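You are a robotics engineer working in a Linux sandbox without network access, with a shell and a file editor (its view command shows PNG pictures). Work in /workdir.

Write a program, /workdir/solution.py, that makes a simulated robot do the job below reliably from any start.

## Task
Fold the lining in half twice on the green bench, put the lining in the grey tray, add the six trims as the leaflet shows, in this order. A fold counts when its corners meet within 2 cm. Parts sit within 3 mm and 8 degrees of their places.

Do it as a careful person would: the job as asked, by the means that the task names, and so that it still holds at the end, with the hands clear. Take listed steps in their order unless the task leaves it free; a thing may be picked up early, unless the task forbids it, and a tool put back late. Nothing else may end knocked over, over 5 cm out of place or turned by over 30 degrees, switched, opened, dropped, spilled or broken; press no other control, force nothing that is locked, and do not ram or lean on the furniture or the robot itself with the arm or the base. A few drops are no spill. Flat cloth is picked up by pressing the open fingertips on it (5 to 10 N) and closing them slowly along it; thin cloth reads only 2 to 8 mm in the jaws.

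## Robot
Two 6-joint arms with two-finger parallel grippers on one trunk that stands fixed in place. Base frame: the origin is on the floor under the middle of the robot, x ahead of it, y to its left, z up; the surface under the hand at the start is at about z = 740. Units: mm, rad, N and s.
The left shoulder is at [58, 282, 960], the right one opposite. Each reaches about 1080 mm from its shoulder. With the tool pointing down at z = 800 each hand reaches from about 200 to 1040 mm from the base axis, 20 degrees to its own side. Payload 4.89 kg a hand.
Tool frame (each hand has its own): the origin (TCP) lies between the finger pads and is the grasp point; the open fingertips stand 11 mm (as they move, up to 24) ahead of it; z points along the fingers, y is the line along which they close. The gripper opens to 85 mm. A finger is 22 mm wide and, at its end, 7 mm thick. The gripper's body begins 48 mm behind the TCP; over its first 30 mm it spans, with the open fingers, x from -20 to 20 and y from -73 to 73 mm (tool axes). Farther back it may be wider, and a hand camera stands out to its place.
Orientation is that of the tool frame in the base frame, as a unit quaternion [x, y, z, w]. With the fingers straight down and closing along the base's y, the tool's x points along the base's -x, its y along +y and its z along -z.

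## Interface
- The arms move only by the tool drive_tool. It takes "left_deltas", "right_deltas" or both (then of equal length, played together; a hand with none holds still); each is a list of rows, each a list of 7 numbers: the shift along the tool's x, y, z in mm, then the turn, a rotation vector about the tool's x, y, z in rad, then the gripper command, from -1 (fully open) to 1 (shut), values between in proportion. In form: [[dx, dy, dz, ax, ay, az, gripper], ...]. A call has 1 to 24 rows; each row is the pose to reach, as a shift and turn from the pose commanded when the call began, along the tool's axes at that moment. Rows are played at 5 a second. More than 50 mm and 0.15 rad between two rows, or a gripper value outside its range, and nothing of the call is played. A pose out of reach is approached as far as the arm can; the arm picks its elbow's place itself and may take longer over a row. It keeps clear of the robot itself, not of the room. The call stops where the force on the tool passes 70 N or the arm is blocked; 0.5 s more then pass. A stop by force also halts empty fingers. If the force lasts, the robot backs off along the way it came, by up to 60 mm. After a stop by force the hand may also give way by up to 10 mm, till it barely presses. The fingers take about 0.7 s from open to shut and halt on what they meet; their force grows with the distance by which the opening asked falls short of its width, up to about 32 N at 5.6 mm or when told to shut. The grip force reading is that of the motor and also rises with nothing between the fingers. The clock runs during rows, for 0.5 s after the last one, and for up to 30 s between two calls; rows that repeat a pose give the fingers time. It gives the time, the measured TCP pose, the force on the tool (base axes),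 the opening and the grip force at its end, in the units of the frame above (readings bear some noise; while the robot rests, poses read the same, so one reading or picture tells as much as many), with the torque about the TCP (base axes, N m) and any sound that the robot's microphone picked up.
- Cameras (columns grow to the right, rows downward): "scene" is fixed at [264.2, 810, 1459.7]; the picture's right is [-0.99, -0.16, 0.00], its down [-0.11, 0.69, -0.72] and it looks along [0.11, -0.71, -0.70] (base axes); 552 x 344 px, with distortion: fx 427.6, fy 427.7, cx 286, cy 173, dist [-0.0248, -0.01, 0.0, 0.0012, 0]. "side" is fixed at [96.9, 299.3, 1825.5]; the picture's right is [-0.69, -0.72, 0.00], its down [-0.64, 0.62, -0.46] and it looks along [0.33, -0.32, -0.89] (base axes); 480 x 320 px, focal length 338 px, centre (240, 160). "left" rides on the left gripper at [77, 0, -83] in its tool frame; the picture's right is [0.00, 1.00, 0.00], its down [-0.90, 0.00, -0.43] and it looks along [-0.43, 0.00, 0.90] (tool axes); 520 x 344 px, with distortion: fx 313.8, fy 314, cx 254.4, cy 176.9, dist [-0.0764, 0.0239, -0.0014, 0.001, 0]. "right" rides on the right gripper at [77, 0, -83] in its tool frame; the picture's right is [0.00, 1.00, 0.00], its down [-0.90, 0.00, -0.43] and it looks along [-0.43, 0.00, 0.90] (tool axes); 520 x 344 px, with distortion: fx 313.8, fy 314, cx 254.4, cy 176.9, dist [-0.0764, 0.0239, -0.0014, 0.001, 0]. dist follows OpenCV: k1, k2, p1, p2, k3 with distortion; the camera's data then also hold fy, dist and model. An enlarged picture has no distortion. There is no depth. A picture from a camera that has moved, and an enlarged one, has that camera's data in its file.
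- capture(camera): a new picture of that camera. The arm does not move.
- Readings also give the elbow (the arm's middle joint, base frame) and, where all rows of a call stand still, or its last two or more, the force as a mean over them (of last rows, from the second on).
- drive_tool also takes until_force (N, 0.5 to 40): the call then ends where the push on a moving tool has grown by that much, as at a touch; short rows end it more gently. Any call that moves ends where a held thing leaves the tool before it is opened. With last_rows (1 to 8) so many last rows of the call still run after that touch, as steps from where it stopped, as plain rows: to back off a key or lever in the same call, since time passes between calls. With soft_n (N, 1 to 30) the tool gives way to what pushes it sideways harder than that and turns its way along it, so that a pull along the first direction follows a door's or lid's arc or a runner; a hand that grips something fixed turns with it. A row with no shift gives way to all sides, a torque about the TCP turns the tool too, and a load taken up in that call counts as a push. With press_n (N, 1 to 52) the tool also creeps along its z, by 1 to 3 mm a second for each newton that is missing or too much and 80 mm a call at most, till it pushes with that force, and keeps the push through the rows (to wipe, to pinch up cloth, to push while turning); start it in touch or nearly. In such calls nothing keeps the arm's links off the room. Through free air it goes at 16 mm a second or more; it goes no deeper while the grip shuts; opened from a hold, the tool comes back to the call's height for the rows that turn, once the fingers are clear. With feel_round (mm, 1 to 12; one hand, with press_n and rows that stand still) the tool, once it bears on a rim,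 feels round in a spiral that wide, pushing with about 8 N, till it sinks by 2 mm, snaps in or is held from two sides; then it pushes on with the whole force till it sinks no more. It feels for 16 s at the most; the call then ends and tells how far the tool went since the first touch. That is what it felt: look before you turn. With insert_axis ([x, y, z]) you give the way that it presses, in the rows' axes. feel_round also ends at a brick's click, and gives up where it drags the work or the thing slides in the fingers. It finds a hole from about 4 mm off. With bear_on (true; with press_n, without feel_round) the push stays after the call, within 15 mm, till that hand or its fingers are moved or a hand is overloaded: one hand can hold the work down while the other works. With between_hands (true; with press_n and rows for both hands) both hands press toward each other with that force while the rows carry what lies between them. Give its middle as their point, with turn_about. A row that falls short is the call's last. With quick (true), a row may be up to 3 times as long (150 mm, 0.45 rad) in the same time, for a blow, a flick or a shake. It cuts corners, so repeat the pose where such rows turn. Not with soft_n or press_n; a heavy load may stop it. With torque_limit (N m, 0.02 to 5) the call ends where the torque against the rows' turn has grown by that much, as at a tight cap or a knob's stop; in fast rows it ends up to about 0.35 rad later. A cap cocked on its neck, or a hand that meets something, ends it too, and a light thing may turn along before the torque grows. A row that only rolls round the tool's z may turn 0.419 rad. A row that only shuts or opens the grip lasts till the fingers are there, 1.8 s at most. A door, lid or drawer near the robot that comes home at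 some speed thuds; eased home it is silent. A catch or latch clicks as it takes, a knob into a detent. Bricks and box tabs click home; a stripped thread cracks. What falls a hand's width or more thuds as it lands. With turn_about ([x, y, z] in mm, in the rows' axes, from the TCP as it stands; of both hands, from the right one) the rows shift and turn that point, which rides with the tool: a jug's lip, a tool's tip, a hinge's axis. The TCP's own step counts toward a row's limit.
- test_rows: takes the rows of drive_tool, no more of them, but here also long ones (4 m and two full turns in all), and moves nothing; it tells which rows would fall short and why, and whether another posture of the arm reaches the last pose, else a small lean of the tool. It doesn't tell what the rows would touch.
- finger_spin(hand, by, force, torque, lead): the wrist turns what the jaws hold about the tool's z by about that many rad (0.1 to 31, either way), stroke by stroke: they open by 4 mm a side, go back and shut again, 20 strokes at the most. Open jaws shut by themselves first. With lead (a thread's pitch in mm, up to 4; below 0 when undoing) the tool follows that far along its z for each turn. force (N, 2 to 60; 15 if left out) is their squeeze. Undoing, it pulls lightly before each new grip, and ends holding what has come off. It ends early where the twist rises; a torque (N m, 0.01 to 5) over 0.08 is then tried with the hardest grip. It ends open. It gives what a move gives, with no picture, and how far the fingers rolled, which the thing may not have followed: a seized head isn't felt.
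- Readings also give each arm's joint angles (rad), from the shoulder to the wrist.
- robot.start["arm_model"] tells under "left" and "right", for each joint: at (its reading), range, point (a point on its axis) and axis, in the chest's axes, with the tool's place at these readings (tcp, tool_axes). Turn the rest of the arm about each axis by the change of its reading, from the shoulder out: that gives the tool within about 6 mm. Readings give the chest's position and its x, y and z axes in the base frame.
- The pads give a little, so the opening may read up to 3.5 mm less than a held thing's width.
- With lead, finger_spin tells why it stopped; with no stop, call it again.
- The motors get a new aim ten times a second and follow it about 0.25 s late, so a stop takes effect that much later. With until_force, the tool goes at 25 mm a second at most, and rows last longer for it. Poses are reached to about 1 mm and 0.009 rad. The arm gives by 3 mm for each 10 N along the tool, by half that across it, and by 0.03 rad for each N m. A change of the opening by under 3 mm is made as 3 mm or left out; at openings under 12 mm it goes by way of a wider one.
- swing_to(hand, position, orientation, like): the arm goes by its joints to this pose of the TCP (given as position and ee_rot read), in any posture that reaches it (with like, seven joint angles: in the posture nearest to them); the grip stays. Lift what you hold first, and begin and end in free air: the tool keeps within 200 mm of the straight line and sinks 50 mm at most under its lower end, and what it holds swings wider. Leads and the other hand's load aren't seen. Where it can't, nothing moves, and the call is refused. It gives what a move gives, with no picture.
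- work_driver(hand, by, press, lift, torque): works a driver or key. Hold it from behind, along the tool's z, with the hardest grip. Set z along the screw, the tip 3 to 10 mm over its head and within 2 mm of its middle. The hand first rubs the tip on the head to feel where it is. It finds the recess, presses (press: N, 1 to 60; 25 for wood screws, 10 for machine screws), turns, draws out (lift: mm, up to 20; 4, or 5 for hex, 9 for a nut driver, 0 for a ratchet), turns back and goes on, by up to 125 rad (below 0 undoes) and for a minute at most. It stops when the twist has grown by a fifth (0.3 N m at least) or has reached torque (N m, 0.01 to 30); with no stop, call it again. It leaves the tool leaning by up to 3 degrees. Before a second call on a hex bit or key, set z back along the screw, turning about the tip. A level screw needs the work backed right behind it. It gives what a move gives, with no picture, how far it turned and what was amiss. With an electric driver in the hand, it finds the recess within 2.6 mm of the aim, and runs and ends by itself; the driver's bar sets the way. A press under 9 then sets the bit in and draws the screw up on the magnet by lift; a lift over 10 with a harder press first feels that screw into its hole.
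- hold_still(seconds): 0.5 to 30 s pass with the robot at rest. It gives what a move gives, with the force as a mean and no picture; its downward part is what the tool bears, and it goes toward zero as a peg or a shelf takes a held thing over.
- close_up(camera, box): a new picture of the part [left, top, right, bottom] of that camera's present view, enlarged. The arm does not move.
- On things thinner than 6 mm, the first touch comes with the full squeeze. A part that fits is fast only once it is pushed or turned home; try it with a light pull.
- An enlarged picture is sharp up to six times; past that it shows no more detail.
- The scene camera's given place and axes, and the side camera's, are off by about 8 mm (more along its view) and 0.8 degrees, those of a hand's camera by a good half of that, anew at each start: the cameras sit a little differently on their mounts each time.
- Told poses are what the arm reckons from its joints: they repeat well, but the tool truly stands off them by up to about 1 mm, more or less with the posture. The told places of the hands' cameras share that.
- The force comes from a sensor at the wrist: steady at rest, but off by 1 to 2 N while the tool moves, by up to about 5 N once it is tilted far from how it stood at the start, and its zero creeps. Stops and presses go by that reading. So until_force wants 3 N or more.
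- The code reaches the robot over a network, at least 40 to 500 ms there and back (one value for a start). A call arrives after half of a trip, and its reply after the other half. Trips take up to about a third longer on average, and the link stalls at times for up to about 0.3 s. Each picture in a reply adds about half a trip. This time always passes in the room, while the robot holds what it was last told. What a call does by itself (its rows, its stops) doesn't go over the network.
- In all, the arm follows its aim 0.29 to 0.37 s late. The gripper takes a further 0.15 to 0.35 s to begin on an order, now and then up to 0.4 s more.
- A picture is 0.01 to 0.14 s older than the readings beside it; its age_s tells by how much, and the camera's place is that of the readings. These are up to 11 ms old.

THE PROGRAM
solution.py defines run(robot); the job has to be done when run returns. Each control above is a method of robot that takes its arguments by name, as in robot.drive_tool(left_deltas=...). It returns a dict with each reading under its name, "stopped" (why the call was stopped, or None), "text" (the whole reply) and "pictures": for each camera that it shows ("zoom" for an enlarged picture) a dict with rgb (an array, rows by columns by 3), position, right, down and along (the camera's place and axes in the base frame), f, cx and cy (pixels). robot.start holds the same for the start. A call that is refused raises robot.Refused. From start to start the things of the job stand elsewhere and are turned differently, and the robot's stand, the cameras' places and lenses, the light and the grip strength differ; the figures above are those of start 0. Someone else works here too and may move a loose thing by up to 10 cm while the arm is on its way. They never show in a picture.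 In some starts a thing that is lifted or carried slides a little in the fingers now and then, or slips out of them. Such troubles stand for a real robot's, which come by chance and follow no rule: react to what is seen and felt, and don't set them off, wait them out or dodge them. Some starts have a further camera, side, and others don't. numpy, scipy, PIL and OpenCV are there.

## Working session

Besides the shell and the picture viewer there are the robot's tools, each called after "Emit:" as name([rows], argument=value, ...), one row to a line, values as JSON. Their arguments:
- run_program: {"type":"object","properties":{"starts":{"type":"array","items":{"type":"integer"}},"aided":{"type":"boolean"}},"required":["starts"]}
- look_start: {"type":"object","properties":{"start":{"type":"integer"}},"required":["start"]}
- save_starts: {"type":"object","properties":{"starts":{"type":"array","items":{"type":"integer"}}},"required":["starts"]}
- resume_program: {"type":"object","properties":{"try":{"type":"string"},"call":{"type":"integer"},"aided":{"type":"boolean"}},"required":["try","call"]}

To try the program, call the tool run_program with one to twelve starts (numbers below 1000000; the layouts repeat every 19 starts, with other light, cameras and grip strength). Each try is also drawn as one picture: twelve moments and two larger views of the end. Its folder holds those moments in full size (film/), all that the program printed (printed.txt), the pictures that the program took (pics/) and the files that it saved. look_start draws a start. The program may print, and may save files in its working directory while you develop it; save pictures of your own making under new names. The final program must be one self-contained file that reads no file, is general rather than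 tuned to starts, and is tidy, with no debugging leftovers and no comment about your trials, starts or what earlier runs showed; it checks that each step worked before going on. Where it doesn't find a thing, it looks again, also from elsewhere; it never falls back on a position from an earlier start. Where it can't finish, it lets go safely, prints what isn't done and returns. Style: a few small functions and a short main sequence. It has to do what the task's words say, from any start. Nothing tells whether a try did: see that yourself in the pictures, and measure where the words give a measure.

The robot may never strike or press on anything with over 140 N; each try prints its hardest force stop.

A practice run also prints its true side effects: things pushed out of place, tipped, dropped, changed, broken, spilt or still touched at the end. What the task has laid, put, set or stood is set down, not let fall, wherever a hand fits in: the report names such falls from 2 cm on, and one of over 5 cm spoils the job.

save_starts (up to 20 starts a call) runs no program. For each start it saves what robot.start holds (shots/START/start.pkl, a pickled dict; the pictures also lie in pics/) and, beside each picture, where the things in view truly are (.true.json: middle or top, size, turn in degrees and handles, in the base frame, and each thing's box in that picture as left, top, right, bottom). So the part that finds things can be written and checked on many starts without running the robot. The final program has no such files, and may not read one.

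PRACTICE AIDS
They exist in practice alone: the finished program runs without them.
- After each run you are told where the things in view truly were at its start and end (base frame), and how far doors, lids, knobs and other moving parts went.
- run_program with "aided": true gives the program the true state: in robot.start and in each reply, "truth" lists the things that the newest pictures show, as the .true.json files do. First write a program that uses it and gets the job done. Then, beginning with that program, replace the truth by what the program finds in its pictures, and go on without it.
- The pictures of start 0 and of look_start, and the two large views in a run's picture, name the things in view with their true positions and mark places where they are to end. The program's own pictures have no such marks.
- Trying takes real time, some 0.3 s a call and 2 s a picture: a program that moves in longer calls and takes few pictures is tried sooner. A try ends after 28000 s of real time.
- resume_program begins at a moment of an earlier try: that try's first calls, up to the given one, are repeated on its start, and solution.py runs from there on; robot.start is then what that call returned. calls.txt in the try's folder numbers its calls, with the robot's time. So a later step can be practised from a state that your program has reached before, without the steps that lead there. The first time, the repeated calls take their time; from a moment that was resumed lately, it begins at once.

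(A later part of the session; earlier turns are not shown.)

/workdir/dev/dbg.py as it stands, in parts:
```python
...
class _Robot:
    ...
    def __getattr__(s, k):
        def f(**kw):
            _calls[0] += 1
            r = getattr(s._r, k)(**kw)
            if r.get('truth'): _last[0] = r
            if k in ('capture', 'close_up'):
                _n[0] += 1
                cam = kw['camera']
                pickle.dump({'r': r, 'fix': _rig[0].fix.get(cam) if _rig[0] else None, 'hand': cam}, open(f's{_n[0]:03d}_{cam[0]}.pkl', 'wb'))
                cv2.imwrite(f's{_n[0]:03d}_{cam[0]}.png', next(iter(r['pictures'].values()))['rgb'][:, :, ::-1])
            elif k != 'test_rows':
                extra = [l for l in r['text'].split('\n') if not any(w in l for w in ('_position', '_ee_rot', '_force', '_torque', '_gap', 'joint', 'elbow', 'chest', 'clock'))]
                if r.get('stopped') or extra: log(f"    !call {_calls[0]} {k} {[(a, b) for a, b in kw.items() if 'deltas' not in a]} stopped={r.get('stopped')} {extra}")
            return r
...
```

```bash
cd /workdir; for s in 0 2; do echo == $s; cut -c1-330 runs/009_start$s/log.txt; done; cat tmp/sheet.py
```

```text
== 0
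    !call 3 hold_still [('seconds', 0.5)] stopped=None ['left_mean force: [0.15, 0.14, -1.72]', 'right_mean force: [0.1, 0.33, 0.23]']
    !call 6 hold_still [('seconds', 0.5)] stopped=None ['left_mean force: [-0.21, 0.16, -0.89]', 'right_mean force: [0.38, 0.29, 0.08]']
    !call 9 hold_still [('seconds', 0.5)] stopped=None ['left_mean force: [-0.44, 0.08, -0.01]', 'right_mean force: [0.07, 0.16, 0.1]']
    !call 12 hold_still [('seconds', 0.5)] stopped=None ['left_mean force: [0.56, -0.93, 1.02]', 'right_mean force: [0.03, 0.03, 0.15]']
    !call 15 hold_still [('seconds', 0.5)] stopped=None ['left_mean force: [-0.35, -0.29, -0.42]', 'right_mean force: [0.02, 0.06, 0.15]']
    !call 18 hold_still [('seconds', 0.5)] stopped=None ['left_mean force: [-0.27, -0.42, -0.13]', 'right_mean force: [-0.06, 0.03, 0.01]']
    !call 22 hold_still [('seconds', 0.5)] stopped=None ['left_mean force: [-0.19, -0.34, -0.16]', 'right_mean force: [0.25, -0.73, -0.33]']
    !call 25 hold_still [('seconds', 0.5)] stopped=None ['left_mean force: [0.16, -0.42, -0.46]', 'right_mean force: [0.28, -0.64, -0.21]']
    !call 28 hold_still [('seconds', 0.5)] stopped=None ['left_mean force: [0.26, -0.35, -0.38]', 'right_mean force: [0.4, 0.62, 0.32]']
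    !call 31 hold_still [('seconds', 0.5)] stopped=None ['left_mean force: [-0.14, -0.31, -0.27]', 'right_mean force: [-0.18, 0.96, 0.59]']
    !call 34 hold_still [('seconds', 0.5)] stopped=None ['left_mean force: [-0.31, -0.55, -0.16]', 'right_mean force: [-0.15, 0.06, 0.01]']
    !call 37 hold_still [('seconds', 0.5)] stopped=None ['left_mean force: [-0.12, -0.03, -0.35]', 'right_mean force: [0.09, -0.01, 0.33]']
    !call 40 hold_still [('seconds', 0.5)] stopped=None ['left_mean force: [-0.06, 0.03, -0.27]', 'right_mean force: [0.38, -0.87, -0.4]']
    !call 43 hold_still [('seconds', 0.5)] stopped=None ['left_mean force: [-0.34, -0.28, -0.14]', 'right_mean force: [0.41, -0.83, -0.18]']
[0-44 s14 t57 r39] survey   ->  
[ 405.4 -154.2] {'left': array([-1. , -0.1,  1.9, -0.2,  0.1, -0. ]), 'right': array([ 2.3,  2.1, -0.8,  0.3,  0.1, -0.4])}
    !call 46 hold_still [('seconds', 0.5)] stopped=None ['left_mean force: [-0.31, -0.3, -0.15]', 'right_mean force: [0.32, -0.82, -0.3]']
    !call 49 hold_still [('seconds', 0.5)] stopped=None ['left_mean force: [0.28, -0.34, -0.07]', 'right_mean force: [0.36, -1.14, -0.65]']
[44-50 s16 t63 r44] find_lining  [ 400. -500.]  -> L area 0.42 c[ 421.2 -333.8] ['C[ 361.5 -205.4] d1.1', 'C[ 520.2 -415.2] d1.2', 'C[ 318.9 -346.7] d4.2', 'C[ 453.5 -429. ] d4.6'] TRUE [[380, -401, 741], [317, -346, 741], [361, -203, 741], [522, -417, 741]] open 0.38 
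    !call 53 drive_tool [('press_n', 7)] stopped=None ['left_mean force: [0.02, 0.8, 3.74]', 'right_mean force: [-0.6, 0.33, 3.4]']
    !call 54 drive_tool [('press_n', 7)] stopped=None ['left_mean force: [1.54, -0.2, 7.7]', 'right_mean force: [-0.96, 1.62, 8.25]']
    !call 55 drive_tool [] stopped=None ['left_mean force: [1.5, -0.32, 7.44]', 'right_mean force: [-1.67, 0.97, 7.53]']
[51-55 s16 t78 r64] pinch  {'left': '([ 381.6 -223.1] )', 'right': '([ 507.  -391.8] )'}  -> True l[ 382.1 -225.5  765.6] F[ 1.6 -0.3  7.1] g11.1/32.1 r[ 506.8 -389.4  764.9] F[-8.4  2.6 31.2] g11.6/30.6
    !call 57 drive_tool [('until_force', 3)] stopped=stopped in row 5 (right hand): the force on the tool changed by as much as was asked; the commanded pose now lies on the row's line, as far along as the tool got ["stopped in row 5 (right hand): the force on the tool changed by as much as was asked; the commanded pose now lies
    !call 58 hold_still [('seconds', 1.5)] stopped=None ['left_mean force: [-0.11, -1.68, -0.22]', 'right_mean force: [-0.14, 1.84, 0.12]']
    !call 60 hold_still [('seconds', 1.5)] stopped=None ['left_mean force: [-0.1, -0.01, 0.02]', 'right_mean force: [0.16, 0.28, 0.23]']
    !call 62 drive_tool [] stopped=None ['left_mean force: [-0.59, 0.55, -0.05]', 'right_mean force: [0.25, 0.08, 0.05]']
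[61-63 s16 t101 r107] let_go  (left right)  ->  l[538.1 -40.6 850.8] F[-0.2  0.  -0.3] g50.0/0.1 r[ 535.9 -268.3  850. ] F[ 0.2  0.4 -0.3] g50.5/0.0
[50-63 s16 t101 r107] lay_out   C[ 361.5 -205.4] d1.1 C[ 520.2 -415.2] d1.2 -4.0  ->  
    !call 68 hold_still [('seconds', 0.5)] stopped=None ['left_mean force: [-0.22, -0.29, -0.11]', 'right_mean force: [0.27, -0.83, -0.67]']
[63-69 s17 t109 r113] find_lining  [ 405.4 -154.2]  -> L area 0.94 c[ 405.7 -165.3] ['C[267.2 -14.4] d0.8', 'C[ 555.2 -289.3] d2.0', 'C[ 280.7 -327.1] d2.0', 'C[553.1 -18.6] d3.1'] TRUE [[297, -317, 741], [266, -11, 741], [552, -18, 744], [551, -293, 741]] open 0.85 
    !call 71 drive_tool [('press_n', 7)] stopped=None ['left_mean force: [-0.24, -0.03, 0.31]', 'right_mean force: [-0.4, -0.2, 3.69]']
    !call 72 drive_tool [('press_n', 7)] stopped=None ['left_mean force: [-0.27, -0.01, 0.29]', 'right_mean force: [-0.48, -0.51, 8.97]']
    !call 73 drive_tool [] stopped=None ['left_mean force: [-0.3, -0.01, 0.28]', 'right_mean force: [-0.76, -0.45, 8.07]']
[69-73 s17 t120 r127] pinch  {'right': '([273.9 -45.9] )'}  -> True l[ 448.4  380.2 1078.9] F[-0.4 -0.2  0.3] g50.0/0.1 r[273.8 -46.  765.1] F[-1.3 -0.7 11.9] g1.9/32.0
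    !call 75 drive_tool [] stopped=None ['left_mean force: [-0.25, -0.24, 0.02]', 'right_mean force: [-0.08, 0.31, 1.39]']
[74-76 s17 t127 r147] let_go  (right)  ->  l[ 448.5  380.2 1078.8] F[-0.1 -0.4 -0.4] g50.0/0.1 r[492.1 -75.8 845.7] F[ 0.   0.  -0.8] g50.0/0.1
[69-76 s17 t127 r147] drag  C[267.2 -14.4] d0.8 [485.4 -44.2] 2.0  ->  
    !call 79 hold_still [('seconds', 0.5)] stopped=None ['left_mean force: [-0.09, -0.12, 0.21]', 'right_mean force: [0.37, -0.94, -0.68]']
    !call 82 hold_still [('seconds', 0.5)] stopped=None ['left_mean force: [-0.09, -0.31, -0.11]', 'right_mean force: [0.07, -0.83, -0.64]']
[76-83 s19 t134 r153] find_lining  [ 405.4 -184.2]  -> L area 0.60 c[ 471.9 -172.2] ['C[ 540.1 -310.4] d2.4', 'C[588.8 -18.3] d3.1', 'C[ 300.1 -201.8] d3.4', 'C[487.6 -41.2] d3.6'] TRUE [[325, -211, 741], [495, -57, 747], [592, -20, 742], [537, -314, 741]] open 0.55 
    !call 85 drive_tool [('press_n', 7)] stopped=None ['left_mean force: [-0.27, -0.26, 0.1]', 'right_mean force: [-0.37, 0.3, 2.9]']
    !call 86 drive_tool [('press_n', 7)] stopped=None ['left_mean force: [-0.26, -0.26, 0.13]', 'right_mean force: [0.57, 1.38, 8.12]']
    !call 87 drive_tool [] stopped=None ['left_mean force: [-0.29, -0.27, 0.17]', 'right_mean force: [1.33, 0.39, 5.4]']
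[83-87 s19 t145 r173] pinch  {'right': '([ 534.7 -287.6] )'}  -> True l[ 448.4  380.3 1078.8] F[-0.2 -0.3  0.2] g50.0/0.0 r[ 537.2 -288.5  765.2] F[1.2 0.6 5.3] g10.8/31.5
    !call 89 drive_tool [] stopped=None ['left_mean force: [-0.42, -0.31, 0.05]', 'right_mean force: [0.19, 0.3, 0.58]']
[88-90 s19 t153 r186] let_go  (right)  ->  l[ 448.6  380.1 1078.8] F[-0.1 -0.5  0. ] g50.0/0.2 r[ 618.9 -469.1  845. ] F[-0.5  0.3 -0.3] g50.5/0.0
[83-90 s19 t153 r186] drag  C[ 540.1 -310.4] d2.4 [ 623.4 -492.2] -8.0  ->  
    !call 93 hold_still [('seconds', 0.5)] stopped=None ['left_mean force: [-0.54, -0.34, -0.13]', 'right_mean force: [0.19, -0.83, -0.55]']
    !call 96 hold_still [('seconds', 0.5)] stopped=None ['left_mean force: [-0.27, -0.16, -0.05]', 'right_mean force: [0.54, -0.97, -0.36]']
[90-97 s21 t162 r194] find_lining  [ 471.9 -172.2]  -> L area 0.76 c[ 511.6 -355.2] ['C[ 628.8 -492.2] d1.4', 'C[ 362.9 -456.6] d2.0', 'C[ 496.7 -192.2] d4.1', 'C[ 600.7 -208.7] d4.1'] TRUE [[390, -449, 741], [497, -189, 741], [593, -214, 752], [626, -495, 741]] open 0.69 
    !call 99 drive_tool [('press_n', 7)] stopped=None ['left_mean force: [-0.37, -0.45, 0.13]', 'right_mean force: [-0.45, 0.49, 3.74]']
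    !call 100 drive_tool [('press_n', 7)] stopped=None ['left_mean force: [-0.34, -0.18, -0.02]', 'right_mean force: [-0.83, 0.89, 8.74]']
    !call 101 drive_tool [] stopped=None ['left_mean force: [-0.44, -0.03, -0.13]', 'right_mean force: [-0.34, 0.29, 6.48]']
[97-101 s21 t174 r214] pinch  {'right': '([ 375.9 -433.1] )'}  -> True l[ 448.2  380.3 1078.9] F[-0.6 -0.1 -0.1] g50.0/0.1 r[ 378.2 -435.9  765.5] F[ 0.  -0.1 -0.7] g2.4/31.6
    !call 103 drive_tool [] stopped=None ['left_mean force: [0.14, -0.31, 0.01]', 'right_mean force: [0.22, 0.33, 0.66]']
[102-104 s21 t183 r238] let_go  (right)  ->  l[ 448.4  380.2 1078.8] F[ 0.2 -0.4 -0.2] g50.0/0.0 r[498.  -20.5 847.4] F[ 0.   0.1 -0.1] g50.0/0.1
[97-104 s21 t183 r238] drag  C[ 362.9 -456.6] d2.0 [485.4 -44.2] -4.0  ->  
    !call 107 hold_still [('seconds', 0.5)] stopped=None ['left_mean force: [-0.49, -0.26, -0.37]', 'right_mean force: [0.7, -0.38, -0.52]']
    !call 110 hold_still [('seconds', 0.5)] stopped=None ['left_mean force: [-0.41, -0.44, -0.32]', 'right_mean force: [0.52, -0.75, -0.72]']
[104-111 s23 t191 r245] find_lining  [ 405.4 -184.2]  -> L area 0.51 c[ 486.2 -149.4] ['C[ 335.2 -154.4] d2.4', 'C[ 604.8 -242.1] d3.9', 'C[479.5 -10.2] d6.1', 'C[ 591.9 -160.5] d8.3'] TRUE [[507, -34, 756], [580, -139, 740], [602, -240, 742], [334, -153, 741]] open 0.46 
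    !call 113 drive_tool [('press_n', 7)] stopped=None ['left_mean force: [-0.43, -0.09, -0.07]', 'right_mean force: [-0.44, -0.28, 4.45]']
    !call 114 drive_tool [('press_n', 7)] stopped=None ['left_mean force: [-0.37, -0.02, -0.15]', 'right_mean force: [-0.54, -0.04, 8.67]']
    !call 115 drive_tool [] stopped=None ['left_mean force: [-0.4, -0.2, -0.08]', 'right_mean force: [-1.07, -0.09, 7.65]']
[111-115 s23 t204 r265] pinch  {'right': '([ 365.4 -165.8] )'}  -> True l[ 448.2  380.3 1078.9] F[-0.7 -0.3 -0.1] g50.0/0.0 r[ 365.8 -164.8  765. ] F[0.4 0.3 8.3] g1.9/32.1
    !call 117 drive_tool [] stopped=None ['left_mean force: [-0.57, -0.02, 0.19]', 'right_mean force: [0.04, 0.35, 0.37]']
[116-118 s23 t211 r280] let_go  (right)  ->  l[ 448.4  380.2 1078.8] F[-0.5  0.2  0. ] g50.0/0.1 r[329.8 -51.8 846.9] F[-0.1  0.  -0.2] g50.0/0.1
[111-118 s23 t211 r280] drag  C[ 335.2 -154.4] d2.4 [299.7 -39.8] 2.0  ->  
    !call 121 hold_still [('seconds', 0.5)] stopped=None ['left_mean force: [-0.44, -0.29, -0.4]', 'right_mean force: [0.71, -0.85, -0.44]']
[118-122 s24 t216 r284] find_lining  [ 486.2 -149.4]  -> L area 0.66 c[ 452.  -112.7] ['C[ 434.5 -286.6] d1.6', 'C[332.8  -4.6] d4.0', 'C[306. -58.] d4.7', 'C[ 583.3 -167.2] d5.3'] TRUE [[497, 2, 763], [571, -142, 741], [434, -288, 741], [307, -47, 741]] open 0.6 
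    !call 125 drive_tool [('press_n', 7)] stopped=None ['left_mean force: [-0.63, -0.31, 3.64]', 'right_mean force: [0.04, 0.09, 2.22]']
    !call 126 drive_tool [('press_n', 7)] stopped=None ['left_mean force: [0.54, -3.99, 7.38]', 'right_mean force: [-2.28, 3.15, 7.73]']
    !call 127 drive_tool [] stopped=None ['left_mean force: [2.35, -7.33, 6.13]', 'right_mean force: [-3.74, 6.44, 6.61]']
[123-127 s24 t237 r332] pinch  {'left': '([338.5 -27.4] )', 'right': '([ 434.5 -263.2] )'}  -> True l[341.1 -28.9 765.9] F[ 2.5 -7.2  6. ] g2.7/32.0 r[ 434.7 -258.9  767.1] F[-4.   6.2  6.4] g2.4/14.3
    !call 129 drive_tool [('until_force', 3)] stopped=stopped in row 3 (right hand): the force on the tool changed by as much as was asked; the commanded pose now lies on the row's line, as far along as the tool got ["stopped in row 3 (right hand): the force on the tool changed by as much as was asked; the commanded pose now lie
    !call 130 hold_still [('seconds', 1.5)] stopped=None ['left_mean force: [-0.49, -2.74, 0.04]', 'right_mean force: [0.26, 2.65, 0.27]']
    !call 132 hold_still [('seconds', 1.5)] stopped=None ['left_mean force: [0.19, -0.2, 0.08]', 'right_mean force: [0.44, 0.13, -0.1]']
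    !call 134 drive_tool [] stopped=None ['left_mean force: [-0.44, -0.42, 0.08]', 'right_mean force: [-0.25, 0.05, 0.3]']
[133-135 s24 t259 r383] let_go  (left right)  ->  l[537.4 -44.9 850.4] F[-0.3 -0.8 -0.5] g50.8/0.0 r[ 537.4 -264.6  850. ] F[ 0.  -0.1 -0.1] g50.5/0.1
[122-135 s24 t259 r383] lay_out   C[332.8  -4.6] d4.0 C[ 434.5 -286.6] d1.6 -8.0  ->  
    !call 140 hold_still [('seconds', 0.5)] stopped=None ['left_mean force: [0.14, -0.22, 0.18]', 'right_mean force: [0.7, -1.06, -0.62]']
[135-141 s25 t268 r390] find_lining  [ 405.4 -154.2]  -> L area 0.83 c[ 459.6 -137.3] ['C[ 319.4 -261.8] d1.2', 'C[364.8  32.6] d2.3', 'C[ 562.8 -304.6] d3.5'] TRUE [[362, 33, 742], [317, -262, 742], [520, -291, 750], [517, -47, 750]] open 0.75 
    !call 143 drive_tool [] stopped=stopped in row 7 (left hand): the force on the tool passed its limit at 70 N (the readings are from after the stop); the commanded pose is now the measured one ['stops so far: 1, the hardest at 70 N', 'stopped in row 7 (left hand): the force on the tool passed its limit at 70 N (the readings a
    !call 144 drive_tool [('press_n', 7)] stopped=None ['left_mean force: [-1.26, -0.7, 5.37]', 'right_mean force: [0.32, 0.0, 0.36]', 'stops so far: 1, the hardest at 70 N']
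    !call 145 drive_tool [('press_n', 7)] stopped=None ['left_mean force: [-0.77, -0.18, 5.14]', 'right_mean force: [-0.6, 0.12, 5.87]', 'stops so far: 1, the hardest at 70 N']
    !call 146 drive_tool [] stopped=None ['left_mean force: [-0.98, 0.2, 6.28]', 'right_mean force: [-0.52, -0.15, 5.16]', 'stops so far: 1, the hardest at 70 N']
[142-146 s25 t286 r412] pinch  {'left': '([373.9   7.3] )', 'right': '([ 337.  -241.6] )'}  -> False l[372.9   8.3 765.1] F[-1.8  0.2  7.8] g0.0/25.5 r[ 334.8 -241.   765. ] F[-0.5 -0.2  0.8] g0.0/25.9
    !call 147 drive_tool [] stopped=None ['left_mean force: [-0.35, -0.5, 0.48]', 'right_mean force: [-0.03, 0.0, 2.33]', 'stops so far: 1, the hardest at 70 N']
    !call 148 drive_tool [] stopped=None ['stops so far: 1, the hardest at 70 N']
[146-148 s25 t294 r425] let_go  (left right)  ->  l[371.8   8.  842.4] F[-0.3 -0.4 -0.7] g50.5/0.1 r[ 334.7 -240.8  844.2] F[0.5 0.2 0.2] g50.5/0.0
[141-148 s25 t294 r425] lay_out   C[364.8  32.6] d2.3 C[ 319.4 -261.8] d1.2 -4.0  ->  
== 2
    !call 3 hold_still [('seconds', 0.5)] stopped=None ['left_mean force: [0.01, -0.07, 1.16]', 'right_mean force: [0.12, 0.47, 0.38]']
    !call 6 hold_still [('seconds', 0.5)] stopped=None ['left_mean force: [-0.13, 0.33, 0.76]', 'right_mean force: [0.02, 0.42, 0.53]']
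    !call 9 hold_still [('seconds', 0.5)] stopped=None ['left_mean force: [0.09, 0.44, 0.12]', 'right_mean force: [0.07, 0.46, 0.1]']
    !call 12 hold_still [('seconds', 0.5)] stopped=None ['left_mean force: [-0.07, 0.1, 0.04]', 'right_mean force: [0.1, 0.61, -0.01]']
    !call 15 hold_still [('seconds', 0.5)] stopped=None ['left_mean force: [0.03, 0.32, 0.55]', 'right_mean force: [0.12, 0.6, 0.04]']
    !call 18 hold_still [('seconds', 0.5)] stopped=None ['left_mean force: [0.01, 0.21, 0.3]', 'right_mean force: [0.04, 0.34, -0.01]']
    !call 22 hold_still [('seconds', 0.5)] stopped=None ['left_mean force: [0.09, -0.4, 0.03]', 'right_mean force: [0.3, -0.9, 0.62]']
    !call 25 hold_still [('seconds', 0.5)] stopped=None ['left_mean force: [0.39, -0.09, 0.09]', 'right_mean force: [0.13, -0.54, 0.52]']
    !call 28 hold_still [('seconds', 0.5)] stopped=None ['left_mean force: [0.15, -0.07, 0.39]', 'right_mean force: [0.39, 0.42, 0.37]']
    !call 31 hold_still [('seconds', 0.5)] stopped=None ['left_mean force: [0.1, -0.09, 0.43]', 'right_mean force: [0.15, 0.57, -0.05]']
    !call 34 hold_still [('seconds', 0.5)] stopped=None ['left_mean force: [-0.06, -0.16, 0.44]', 'right_mean force: [-0.63, -0.12, -0.21]']
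    !call 37 hold_still [('seconds', 0.5)] stopped=None ['left_mean force: [0.03, -0.19, 0.47]', 'right_mean force: [0.61, -0.29, 0.07]']
    !call 40 hold_still [('seconds', 0.5)] stopped=None ['left_mean force: [-0.2, 0.49, 0.81]', 'right_mean force: [0.4, -0.43, 0.71]']
    !call 43 hold_still [('seconds', 0.5)] stopped=None ['left_mean force: [0.02, -0.11, 0.87]', 'right_mean force: [0.52, -0.89, 0.66]']
[0-44 s14 t61 r42] survey   ->  
[ 404. -154.] {'left': array([-2.6,  6.6, -5.5, -0.2,  0.3, -0.1]), 'right': array([ 2.5, -0.2,  9.1,  0.5,  0.2, -0.3])}
    !call 46 hold_still [('seconds', 0.5)] stopped=None ['left_mean force: [0.09, -0.08, 0.76]', 'right_mean force: [0.3, -0.43, 1.37]']
    !call 49 hold_still [('seconds', 0.5)] stopped=None ['left_mean force: [0.0, 0.11, 0.75]', 'right_mean force: [0.5, -1.09, 0.65]']
[44-50 s16 t67 r46] find_lining  [ 400. -500.]  -> L area 0.18 c[ 449.9 -463.2] ['C[ 520.9 -512.5] d1.2', 'C[ 398.1 -536.8] d3.0', 'C[ 352.1 -518.9] d3.7', 'C[ 541.3 -441.4] d4.0'] TRUE [[394, -480, 741], [342, -437, 755], [368, -394, 745], [524, -515, 741]] open 0.27 
    !call 52 drive_tool [('press_n', 7)] stopped=None ['left_mean force: [-0.47, -0.32, 0.74]', 'right_mean force: [-0.66, 0.24, 3.74]']
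    !call 53 drive_tool [('press_n', 7)] stopped=None ['left_mean force: [-0.46, -0.33, 0.78]', 'right_mean force: [-0.36, 1.4, 8.61]']
    !call 54 drive_tool [] stopped=None ['left_mean force: [-0.49, -0.28, 0.83]', 'right_mean force: [-1.55, 0.58, 10.65]']
[50-54 s16 t79 r64] pinch  {'right': '([ 513.8 -486.6] )'}  -> True l[ 449.6  380.1 1080. ] F[-0.5 -0.1  0.9] g85.1/0.0 r[ 512.6 -485.5  765.6] F[ 0.6 -0.3  8.2] g11.2/40.5
    !call 56 drive_tool [] stopped=None ['left_mean force: [-0.47, -0.1, 0.6]', 'right_mean force: [-0.22, -0.09, 0.84]']
[55-57 s16 t86 r78] let_go  (right)  ->  l[ 449.8  379.9 1080. ] F[-0.4 -0.1  0.8] g85.1/0.1 r[ 671.2 -610.1  845. ] F[ 0.   0.1 -0.1] g50.5/0.1
[50-57 s16 t86 r78] drag  C[ 520.9 -512.5] d1.2 [ 678.3 -635.8] -4.0  ->  
    !call 60 hold_still [('seconds', 0.5)] stopped=None ['left_mean force: [-0.41, -0.21, 0.33]', 'right_mean force: [0.4, -0.86, 0.72]']
    !call 63 hold_still [('seconds', 0.5)] stopped=None ['left_mean force: [-0.3, -0.22, 0.52]', 'right_mean force: [-0.26, -0.85, 0.51]']
[57-64 s18 t95 r85] find_lining  [ 449.9 -463.2]  -> L area 0.70 c[ 519.8 -503.6] ['C[ 344.3 -419.3] d0.8', 'C[ 573.7 -363.5] d1.5', 'C[ 687.6 -629.9] d1.9', 'C[ 380.9 -549.7] d5.8'] TRUE [[440, -534, 741], [342, -420, 741], [533, -405, 741], [684, -628, 741]] open 0.64 
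    !call 66 drive_tool [('press_n', 7)] stopped=None ['left_mean force: [-0.19, -0.82, 0.22]', 'right_mean force: [0.24, 0.41, 1.72]']
    !call 67 drive_tool [('press_n', 7)] stopped=None ['left_mean force: [-0.14, -0.78, 0.17]', 'right_mean force: [-0.34, 0.35, 7.51]']
    !call 68 drive_tool [] stopped=None ['left_mean force: [-0.12, -0.75, 0.11]', 'right_mean force: [0.31, 0.37, 7.68]']
[64-68 s18 t112 r112] pinch  {'right': '([ 574.5 -395.7] )'}  -> True l[ 449.7  380.  1080. ] F[ 0.  -0.8  0.2] g85.1/0.1 r[ 575.  -394.8  765.8] F[0.3 0.2 7.6] g5.0/6.0
    !call 70 drive_tool [] stopped=None ['left_mean force: [-0.22, -0.81, 0.02]', 'right_mean force: [0.02, 0.3, 0.94]']
[69-71 s18 t121 r129] let_go  (right)  ->  l[ 449.8  379.8 1080. ] F[-0.3 -0.7  0.1] g85.1/0.0 r[483.5 -77.1 847.2] F[0.3 0.3 0.2] g50.5/0.1
[64-71 s18 t121 r129] drag  C[ 573.7 -363.5] d1.5 [484. -44.] 2.0  ->  
    !call 74 hold_still [('seconds', 0.5)] stopped=None ['left_mean force: [0.38, -0.67, 0.25]', 'right_mean force: [-0.17, -0.53, 0.88]']
    !call 77 hold_still [('seconds', 0.5)] stopped=None ['left_mean force: [0.49, -0.39, 0.56]', 'right_mean force: [0.15, -0.28, 0.74]']
[71-78 s20 t129 r136] find_lining  [ 404. -184.]  -> L area 0.74 c[ 473.1 -232.1] ['C[ 310.4 -207.3] d0.9', 'C[ 420.9 -412.4] d1.2', 'C[ 650.6 -267.4] d1.3', 'C[476.1 -44.2] d2.5'] TRUE [[421, -415, 741], [309, -209, 741], [447, -74, 755], [651, -268, 754]] open 0.67 
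    !call 80 drive_tool [('press_n', 7)] stopped=None ['left_mean force: [0.71, -0.52, 0.63]', 'right_mean force: [-1.27, -1.24, 3.34]']
    !call 81 drive_tool [('press_n', 7)] stopped=None ['left_mean force: [0.7, -0.47, 0.68]', 'right_mean force: [-0.79, -0.06, 6.82]']
    !call 82 drive_tool [] stopped=None ['left_mean force: [0.75, -0.45, 0.73]', 'right_mean force: [-1.18, -0.71, 7.86]']
[78-82 s20 t141 r155] pinch  {'right': '([ 628.3 -260.2] )'}  -> True l[ 449.7  380.  1080.1] F[ 0.7 -0.4  0.8] g85.1/0.0 r[ 629.4 -259.2  765.5] F[-1.  -0.7  8. ] g2.0/40.4
    !call 84 drive_tool [] stopped=None ['left_mean force: [0.45, -0.36, 0.56]', 'right_mean force: [0.01, -0.1, 1.14]']
[83-85 s20 t150 r175] let_go  (right)  ->  l[ 449.8  379.9 1080.1] F[ 0.3 -0.3  0.5] g85.1/0.0 r[460.8 -36.5 846. ] F[ 0.2 -0.2  0.3] g50.2/0.0
[78-85 s20 t150 r175] drag  C[ 650.6 -267.4] d1.3 [484. -44.] -8.0  ->  
    !call 88 hold_still [('seconds', 0.5)] stopped=None ['left_mean force: [0.27, -0.17, 0.73]', 'right_mean force: [0.34, -0.24, 0.99]']
[85-89 s21 t155 r179] find_lining  [ 404. -184.]  -> L area 0.58 c[ 435.7 -146. ] ['C[ 308.6 -221.9] d0.9', 'C[ 531.  -296.4] d1.3', 'C[520.2 -18.3] d3.3', 'C[390.   21.7] d4.9'] TRUE [[534, -298, 741], [308, -224, 741], [389, -6, 774], [485, -38, 759]] open 0.53 
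    !call 91 drive_tool [('press_n', 7)] stopped=None ['left_mean force: [0.53, -0.23, 0.48]', 'right_mean force: [0.08, -0.35, 1.73]']
    !call 92 drive_tool [('press_n', 7)] stopped=None ['left_mean force: [0.39, -0.16, 0.46]', 'right_mean force: [-0.32, 0.68, 8.49]']
    !call 93 drive_tool [] stopped=None ['left_mean force: [0.3, -0.12, 0.39]', 'right_mean force: [-0.93, -0.28, 7.32]']
[89-93 s21 t167 r200] pinch  {'right': '([ 328.3 -203.8] )'}  -> True l[ 449.6  380.  1080.1] F[-0.1 -0.4  0.5] g85.1/0.1 r[ 329.9 -203.2  765.4] F[-5.9 -1.4 28.4] g2.0/40.5
    !call 95 drive_tool [] stopped=None ['left_mean force: [0.28, 0.41, -0.1]', 'right_mean force: [0.16, -0.1, 1.71]']
[94-96 s21 t175 r223] let_go  (right)  ->  l[ 449.8  379.9 1080.1] F[0.2 0.5 0. ] g85.1/0.1 r[503.2 -26.  846. ] F[-0.3  0.2  0.1] g49.5/0.1
[89-96 s21 t175 r223] drag  C[ 308.6 -221.9] d0.9 [484. -44.] -4.0  ->  
    !call 99 hold_still [('seconds', 0.5)] stopped=None ['left_mean force: [0.36, 0.3, 0.72]', 'right_mean force: [0.17, -0.34, 0.73]']
    !call 102 hold_still [('seconds', 0.5)] stopped=None ['left_mean force: [0.25, 0.27, 0.53]', 'right_mean force: [0.17, -1.03, 0.73]']
[96-103 s23 t184 r229] find_lining  [ 404. -184.]  -> L area 0.40 c[496.9 -68.1] ['C[ 516.  -227.8] d1.4', 'C[427.7 -66.3] d3.1', 'C[397.3  32.4] d3.7', 'C[401.6 -19.6] d5.2'] TRUE [[517, -230, 741], [495, -34, 766], [416, -2, 758], [542, 38, 749]] open 0.36 
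    !call 106 drive_tool [('press_n', 7)] stopped=None ['left_mean force: [0.13, -0.97, 1.52]', 'right_mean force: [-0.05, 0.11, 1.0]']
    !call 107 drive_tool [('press_n', 7)] stopped=None ['left_mean force: [0.03, 0.36, 7.08]', 'right_mean force: [0.53, -0.06, 7.77]']
    !call 108 drive_tool [] stopped=None ['left_mean force: [0.95, 0.07, 5.76]', 'right_mean force: [1.13, -0.77, 7.31]']
[104-108 s23 t203 r273] pinch  {'left': '([415.    5.4] )', 'right': '([ 495.9 -202.6] )'}  -> True l[415.4   3.6 765.4] F[1.  0.  5.9] g4.3/5.0 r[ 496.3 -203.9  768.1] F[ 1.2 -0.7  7.3] g6.9/10.2
    !call 110 drive_tool [('until_force', 3)] stopped=stopped in row 10 (right hand): the force on the tool changed by as much as was asked; the commanded pose now lies on the row's line, as far along as the tool got ["stopped in row 10 (right hand): the force on the tool changed by as much as was asked; the commanded pose now l
    !call 111 hold_still [('seconds', 1.5)] stopped=None ['left_mean force: [-0.12, -2.32, 0.53]', 'right_mean force: [-0.05, 2.26, 0.25]']
    !call 113 hold_still [('seconds', 1.5)] stopped=None ['left_mean force: [0.66, -1.43, 0.33]', 'right_mean force: [0.74, 1.18, 0.25]']
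    !call 115 drive_tool [] stopped=None ['left_mean force: [-0.58, -0.23, 0.95]', 'right_mean force: [-0.06, 0.09, 0.69]']
[114-116 s23 t227 r341] let_go  (left right)  ->  l[536.5  -6.4 850.2] F[0.4 0.5 0.4] g50.2/0.0 r[ 536.4 -304.2  851.1] F[ 0.1  0.2 -0.2] g50.2/0.1
[103-116 s23 t227 r341] lay_out   C[397.3  32.4] d3.7 C[ 516.  -227.8] d1.4 2.0  ->  
    !call 121 hold_still [('seconds', 0.5)] stopped=None ['left_mean force: [0.49, -0.39, 0.6]', 'right_mean force: [0.58, -1.02, 0.65]']
    !call 124 hold_still [('seconds', 0.5)] stopped=None ['left_mean force: [0.15, -0.62, 0.62]', 'right_mean force: [0.14, -0.67, 0.96]']
[116-125 s25 t239 r349] find_lining  [ 404. -154.]  -> L area 0.49 c[ 505.6 -149.3] ['C[ 370.2 -169.6] d1.2', 'C[ 569.4 -320.1] d2.6', 'C[ 511.7 -329.6] d3.3', 'C[591.   15.6] d5.1'] TRUE [[514, -335, 741], [429, -112, 754], [593, 11, 757], [372, -171, 750]] open 0.45 
    !call 128 drive_tool [('press_n', 7)] stopped=None ['left_mean force: [0.02, 0.09, 2.24]', 'right_mean force: [0.16, -0.36, 1.31]']
    !call 129 drive_tool [('press_n', 7)] stopped=None ['left_mean force: [1.88, -1.14, 7.59]', 'right_mean force: [-1.66, -0.08, 7.84]']
    !call 130 drive_tool [] stopped=None ['left_mean force: [3.01, -2.5, 6.08]', 'right_mean force: [-2.68, 0.1, 6.95]']
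[126-130 s25 t254 r377] pinch  {'left': '([ 393.6 -171.4] )', 'right': '([ 547.5 -311.7] )'}  -> True l[ 395.7 -173.   765.3] F[ 2.8 -2.6  6. ] g9.6/40.4 r[ 546.3 -311.3  765.7] F[-2.5  0.3  7.1] g2.6/40.6
    !call 132 drive_tool [('until_force', 3)] stopped=stopped in row 2 (left hand): the force on the tool changed by as much as was asked; the commanded pose now lies on the row's line, as far along as the tool got ["stopped in row 2 (left hand): the force on the tool changed by as much as was asked; the commanded pose now lies 
    !call 133 hold_still [('seconds', 1.5)] stopped=None ['left_mean force: [-0.34, -8.49, 1.2]', 'right_mean force: [0.6, 8.61, 0.03]']
    !call 135 hold_still [('seconds', 1.5)] stopped=None ['left_mean force: [0.38, -0.8, 0.5]', 'right_mean force: [0.56, 1.1, -0.25]']
    !call 137 drive_tool [] stopped=None ['left_mean force: [-0.31, -0.6, 0.78]', 'right_mean force: [-0.3, -0.41, 0.36]']
[136-138 s25 t276 r436] let_go  (left right)  ->  l[535.5 -59.7 849.1] F[-0.3  0.1  0.5] g50.5/0.1 r[ 535.8 -248.2  850.5] F[-0.2  0.1 -0.2] g50.5/0.1
[125-138 s25 t276 r436] lay_out   C[ 370.2 -169.6] d1.2 C[ 569.4 -320.1] d2.6 -8.0  ->  
    !call 143 hold_still [('seconds', 0.5)] stopped=None ['left_mean force: [0.21, -0.08, 0.5]', 'right_mean force: [0.27, -0.97, 0.79]']
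[138-144 s26 t285 r442] find_lining  [ 404. -154.]  -> L area 0.55 c[ 436.  -132.2] ['C[ 402.  -283.5] d1.0', 'C[325.  -11.2] d1.8', 'C[568.9 -54.6] d2.1', 'C[ 314.1 -114.4] d4.3'] TRUE [[515, -271, 741], [404, -283, 753], [324, -11, 741], [530, -49, 742]] open 0.5 
    !call 147 drive_tool [('press_n', 7)] stopped=None ['left_mean force: [0.02, -0.09, 1.49]', 'right_mean force: [-0.3, -0.06, 2.78]']
    !call 148 drive_tool [('press_n', 7)] stopped=stopped in row 9 (right hand): the held thing left the tool; the commanded pose is now the measured one ['left_mean force: [-0.11, -0.88, 7.79]', 'right_mean force: [-1.26, 0.3, 8.53]', 'stopped in row 9 (right hand): the held thing left the tool; the commanded pose is now the me
    !call 149 drive_tool [] stopped=None ['left_mean force: [0.1, 0.04, 0.14]', 'right_mean force: [-0.79, -0.88, 7.55]']
[145-149 s26 t305 r469] pinch  {'left': '([334.1 -36.4] )', 'right': '([ 402.  -256.7] )'}  -> True l[332.7 -38.2 765.5] F[0.1 0.  0.2] g1.7/40.8 r[ 402.6 -256.   767.1] F[-0.8 -0.8  7.5] g7.6/9.3
    !call 150 drive_tool [] stopped=stopped in row 3 (right hand): the held thing left the tool; the commanded pose is now the measured one ['stopped in row 3 (right hand): the held thing left the tool; the commanded pose is now the measured one']
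    !call 154 hold_still [('seconds', 1.5)] stopped=None ['left_mean force: [-0.19, -0.24, -0.03]', 'right_mean force: [0.37, 0.31, 0.01]']
    !call 156 hold_still [('seconds', 1.5)] stopped=None ['left_mean force: [-0.11, 0.11, 0.22]', 'right_mean force: [0.38, 0.04, 0.28]']
    !call 158 drive_tool [] stopped=None ['left_mean force: [-0.38, 0.1, 1.27]', 'right_mean force: [-0.2, 0.16, 0.46]']
[157-159 s26 t337 r538] let_go  (left right)  ->  l[535.5   0.1 849.8] F[0.2 0.  0.7] g50.5/0.0 r[ 535.7 -309.   850.6] F[-0.3  0.   0. ] g50.2/0.1
[144-159 s26 t337 r538] lay_out   C[325.  -11.2] d1.8 C[ 402.  -283.5] d1.0 -4.0  ->  
import sys,glob,cv2,numpy as np,os
d=sys.argv[1]
if not os.path.isdir(d): d=sorted(glob.glob(f'/workdir/runs/{d}*'))[-1]
pat=sys.argv[2] if len(sys.argv)>2 else 's*.png'
fs=sorted(glob.glob(os.path.join(d,pat)))
a=int(sys.argv[3]) if len(sys.argv)>3 else 0
b=int(sys.argv[4]) if len(sys.argv)>4 else a+12
nc=int(sys.argv[5]) if len(sys.argv)>5 else 3
print(len(fs))
fs=fs[a:b]; ims=[]
W=1560//nc; H=int(W*344/520)
for f in fs:
    im=cv2.imread(f); k=min(W/im.shape[1],H/im.shape[0]); im=cv2.resize(im,None,fx=k,fy=k,interpolation=cv2.INTER_AREA if k<1 else cv2.INTER_CUBIC)
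    c=np.zeros((H,W,3),np.uint8); c[:im.shape[0],:im.shape[1]]=im[:H,:W]
    cv2.putText(c,os.path.basename(f)[:-4],(4,16),0,0.5,(0,255,255),1); ims.append(c)
while len(ims)%nc: ims.append(ims[0]*0)
cv2.imwrite('/workdir/tmp/a.png',np.vstack([np.hstack(ims[i:i+nc]) for i in range(0,len(ims),nc)]))
```

```bash
cd /workdir; sed -i "s/'elbow', 'chest', 'clock'))\]/'elbow', 'chest', 'clock', 'mean force', 'stops so far', 'stopped in'))]/; s/stopped={r.get('stopped')} {extra}/stopped={str(r.get('stopped'))[:75]} {extra}/" dev/dbg.py; python3 tmp/sheet.py /workdir/runs '009_start0/s*.png' 15 27 4; cp tmp/a.png tmp/b.png; python3 tmp/sheet.py /workdir/runs '009_start2/s*.png' 15 27 4; for s in 7 12; do echo == $s; grep -E "find_lining|drag|lay_out|^\[ " runs/009_start$s/log.txt | cut -c1-260; done
```

```text
25
26
== 7
[ 402. -254.] {'left': array([ 7.1, -1.4,  2.7, -0.1,  0.1,  0. ]), 'right': array([ 2. , -5.9,  5.6,  0.3,  0.4,  0. ])}
[44-50 s16 t61 r42] find_lining  [ 400. -500.]  -> L area 0.32 c[ 369.3 -558.2] ['C[ 408.5 -659.1] d0.9', 'C[ 303.2 -628. ] d3.4', 'C[ 373.4 -457.2] d6.2', 'C[ 257.3 -540.5] d8.4'] TRUE [[320, -564, 741], [282, -499, 750], [344, -476, 791], [409, -661, 741]] o
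[50-57 s16 t79 r67] drag  C[ 408.5 -659.1] d0.9 [ 591.6 -739.7] -4.0  ->  
[57-64 s18 t86 r74] find_lining  [ 369.3 -558.2]  -> L area 0.74 c[ 461.1 -593.6] ['C[ 277.7 -515. ] d0.7', 'C[ 571.4 -457. ] d0.8', 'C[ 592.9 -749.9] d3.2', 'C[ 299.4 -641.3] d4.0'] TRUE [[363, -626, 740], [276, -514, 741], [573, -454, 741], [592, -752, 741]]
[64-71 s18 t105 r106] drag  C[ 571.4 -457. ] d0.8 [ 482. -144.] 2.0  ->  
[71-78 s20 t113 r112] find_lining  [ 402. -284.]  -> L area 0.83 c[ 452.5 -352.1] ['C[ 627.9 -365.5] d0.9', 'C[ 281.1 -388.4] d0.9', 'C[ 424.6 -552.9] d0.9', 'C[ 452.6 -144.6] d4.2'] TRUE [[426, -554, 741], [280, -389, 741], [456, -140, 741], [631, -366, 741]]
[78-85 s20 t132 r144] drag  C[ 627.9 -365.5] d0.9 [ 482. -144.] -8.0  ->  
[85-89 s21 t136 r148] find_lining  [ 402. -284.]  -> L area 0.64 c[ 423.5 -266.5] ['C[ 300.6 -377. ] d0.9', 'C[ 527.1 -414.3] d1.1', 'C[ 538.  -153.2] d1.1', 'C[384.6 -76.4] d1.2'] TRUE [[530, -414, 741], [299, -378, 741], [385, -77, 750], [478, -128, 747]] op
[89-102 s21 t177 r249] lay_out   C[ 538.  -153.2] d1.1 C[ 527.1 -414.3] d1.1 -4.0  ->  
[102-108 s22 t186 r255] find_lining  [ 402. -254.]  -> L area 0.80 c[ 442.1 -239.7] ['C[ 266.4 -287. ] d0.9', 'C[ 541.8 -415.8] d1.8', 'C[386.3 -51.3] d2.2', 'C[ 539.2 -129.9] d7.2'] TRUE [[544, -417, 741], [265, -287, 742], [389, -84, 741], [516, -152, 771]] 
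[108-115 s22 t208 r295] drag  C[ 541.8 -415.8] d1.8 [ 612.7 -602.8] 2.0  ->  
[115-122 s24 t216 r304] find_lining  [ 442.1 -239.7]  -> L area 0.79 c[ 505.5 -417.2] ['C[ 335.4 -469. ] d0.9', 'C[ 614.3 -596.7] d1.6', 'C[ 471.7 -213.1] d1.6'] TRUE [[619, -597, 741], [334, -469, 741], [465, -223, 741], [599, -333, 752]] open 0.72 
[122-129 s24 t234 r336] drag  C[ 614.3 -596.7] d1.6 [ 661.  -728.6] -8.0  ->  
[129-136 s26 t242 r342] find_lining  [ 505.5 -417.2]  -> L area 0.76 c[ 559.5 -570.9] ['C[ 390.2 -622. ] d0.8', 'C[ 535.5 -371.6] d1.8', 'C[ 682.  -720.6] d5.0', 'C[ 666.5 -742.7] d5.2'] TRUE [[668, -745, 741], [390, -623, 741], [528, -381, 741], [660, -494, 7
[136-143 s26 t265 r385] drag  C[ 535.5 -371.6] d1.8 [ 482. -144.] -4.0  ->  
== 12
[ 453.4 -210.2] {'left': array([ 4.4,  4. ,  2.5, -0.5,  0.5, -0.2]), 'right': array([ 1. ,  3.6,  0.9, -0.3,  0.2,  0.6])}
[44-47 s15 t75 r46] find_lining  [ 400. -500.]  -> L area 0.31 c[ 445.7 -509.5] ['C[ 423.8 -403.3] d1.0', 'C[ 511.2 -595.5] d1.0', 'C[ 412.5 -592.4] d2.8', 'C[ 351.3 -474. ] d4.0'] TRUE [[404, -528, 741], [350, -473, 741], [394, -463, 773], [513, -596, 741]] o
[47-54 s15 t97 r91] drag  C[ 423.8 -403.3] d1.0 [ 373.7 -209.7] -4.0  ->  
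[54-61 s17 t107 r99] find_lining  [ 445.7 -509.5]  -> L area 0.46 c[ 400.3 -378.7] ['C[ 533.3 -409.3] d1.0', 'C[ 271.1 -434.3] d1.8', 'C[ 450.6 -462. ] d3.1', 'C[ 521.2 -324. ] d4.0'] TRUE [[398, -464, 741], [271, -434, 741], [337, -273, 743], [536, -409, 741]
[61-68 s17 t133 r141] drag  C[ 533.3 -409.3] d1.0 [ 699.2 -521.1] 2.0  ->  
[68-75 s19 t143 r148] find_lining  [ 400.3 -378.7]  -> L area 0.87 c[ 510.8 -422.9] ['C[ 587.3 -244.7] d1.0', 'C[ 311.5 -378.3] d1.1', 'C[ 376.7 -548.1] d1.2', 'C[ 693.  -524.6] d3.4'] TRUE [[405, -482, 741], [311, -377, 741], [591, -241, 741], [697, -523, 742
[75-88 s19 t189 r231] lay_out   C[ 587.3 -244.7] d1.0 C[ 693.  -524.6] d3.4 -8.0  ->  
[88-94 s20 t201 r239] find_lining  [ 453.4 -210.2]  -> L area 0.95 c[ 442.4 -210.3] ['C[308.7 -62.8] d1.1', 'C[ 299.9 -365.9] d2.8', 'C[603.1 -85.8] d3.0', 'C[ 573.7 -356.6] d5.1'] TRUE [[313, -356, 741], [307, -59, 741], [604, -79, 741], [576, -357, 741]] ope
[94-101 s20 t220 r273] drag  C[308.7 -62.8] d1.1 [ 533.4 -100.2] -4.0  ->  
[101-105 s21 t225 r277] find_lining  [ 453.4 -240.2]  -> L area 0.63 c[ 497.1 -224.4] ['C[ 312.4 -231.3] d1.0', 'C[627.5 -88.8] d1.2', 'C[511.1 -87.1] d4.0', 'C[ 561.2 -367.6] d5.0'] TRUE [[311, -231, 741], [540, -114, 755], [629, -83, 741], [562, -368, 741]] 
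[105-118 s21 t269 r365] lay_out   C[627.5 -88.8] d1.2 C[ 561.2 -367.6] d5.0 2.0  ->  
[118-124 s22 t279 r373] find_lining  [ 453.4 -210.2]  -> L area 0.93 c[ 446.3 -217.2] ['C[ 292.  -352.4] d1.1', 'C[ 597.3 -345.1] d2.1', 'C[605.2 -99.2] d3.7', 'C[336.4 -56.5] d3.8'] TRUE [[291, -352, 741], [354, -66, 741], [600, -87, 741], [600, -345, 741]] o
[124-131 s22 t300 r407] drag  C[ 597.3 -345.1] d2.1 [ 750.9 -473.2] -8.0  ->  
[131-138 s24 t310 r414] find_lining  [ 446.3 -217.2]  -> L area 0.92 c[ 569.5 -367.3] ['C[ 448.1 -524.6] d1.0', 'C[ 432.2 -213.1] d1.5', 'C[ 639.8 -205.2] d1.9', 'C[ 752.9 -460.2] d6.0'] TRUE [[448, -524, 741], [431, -210, 741], [628, -228, 741], [743, -472, 7
[138-145 s24 t338 r451] lay_out   C[ 432.2 -213.1] d1.5 C[ 448.1 -524.6] d1.0 -4.0  ->  
```

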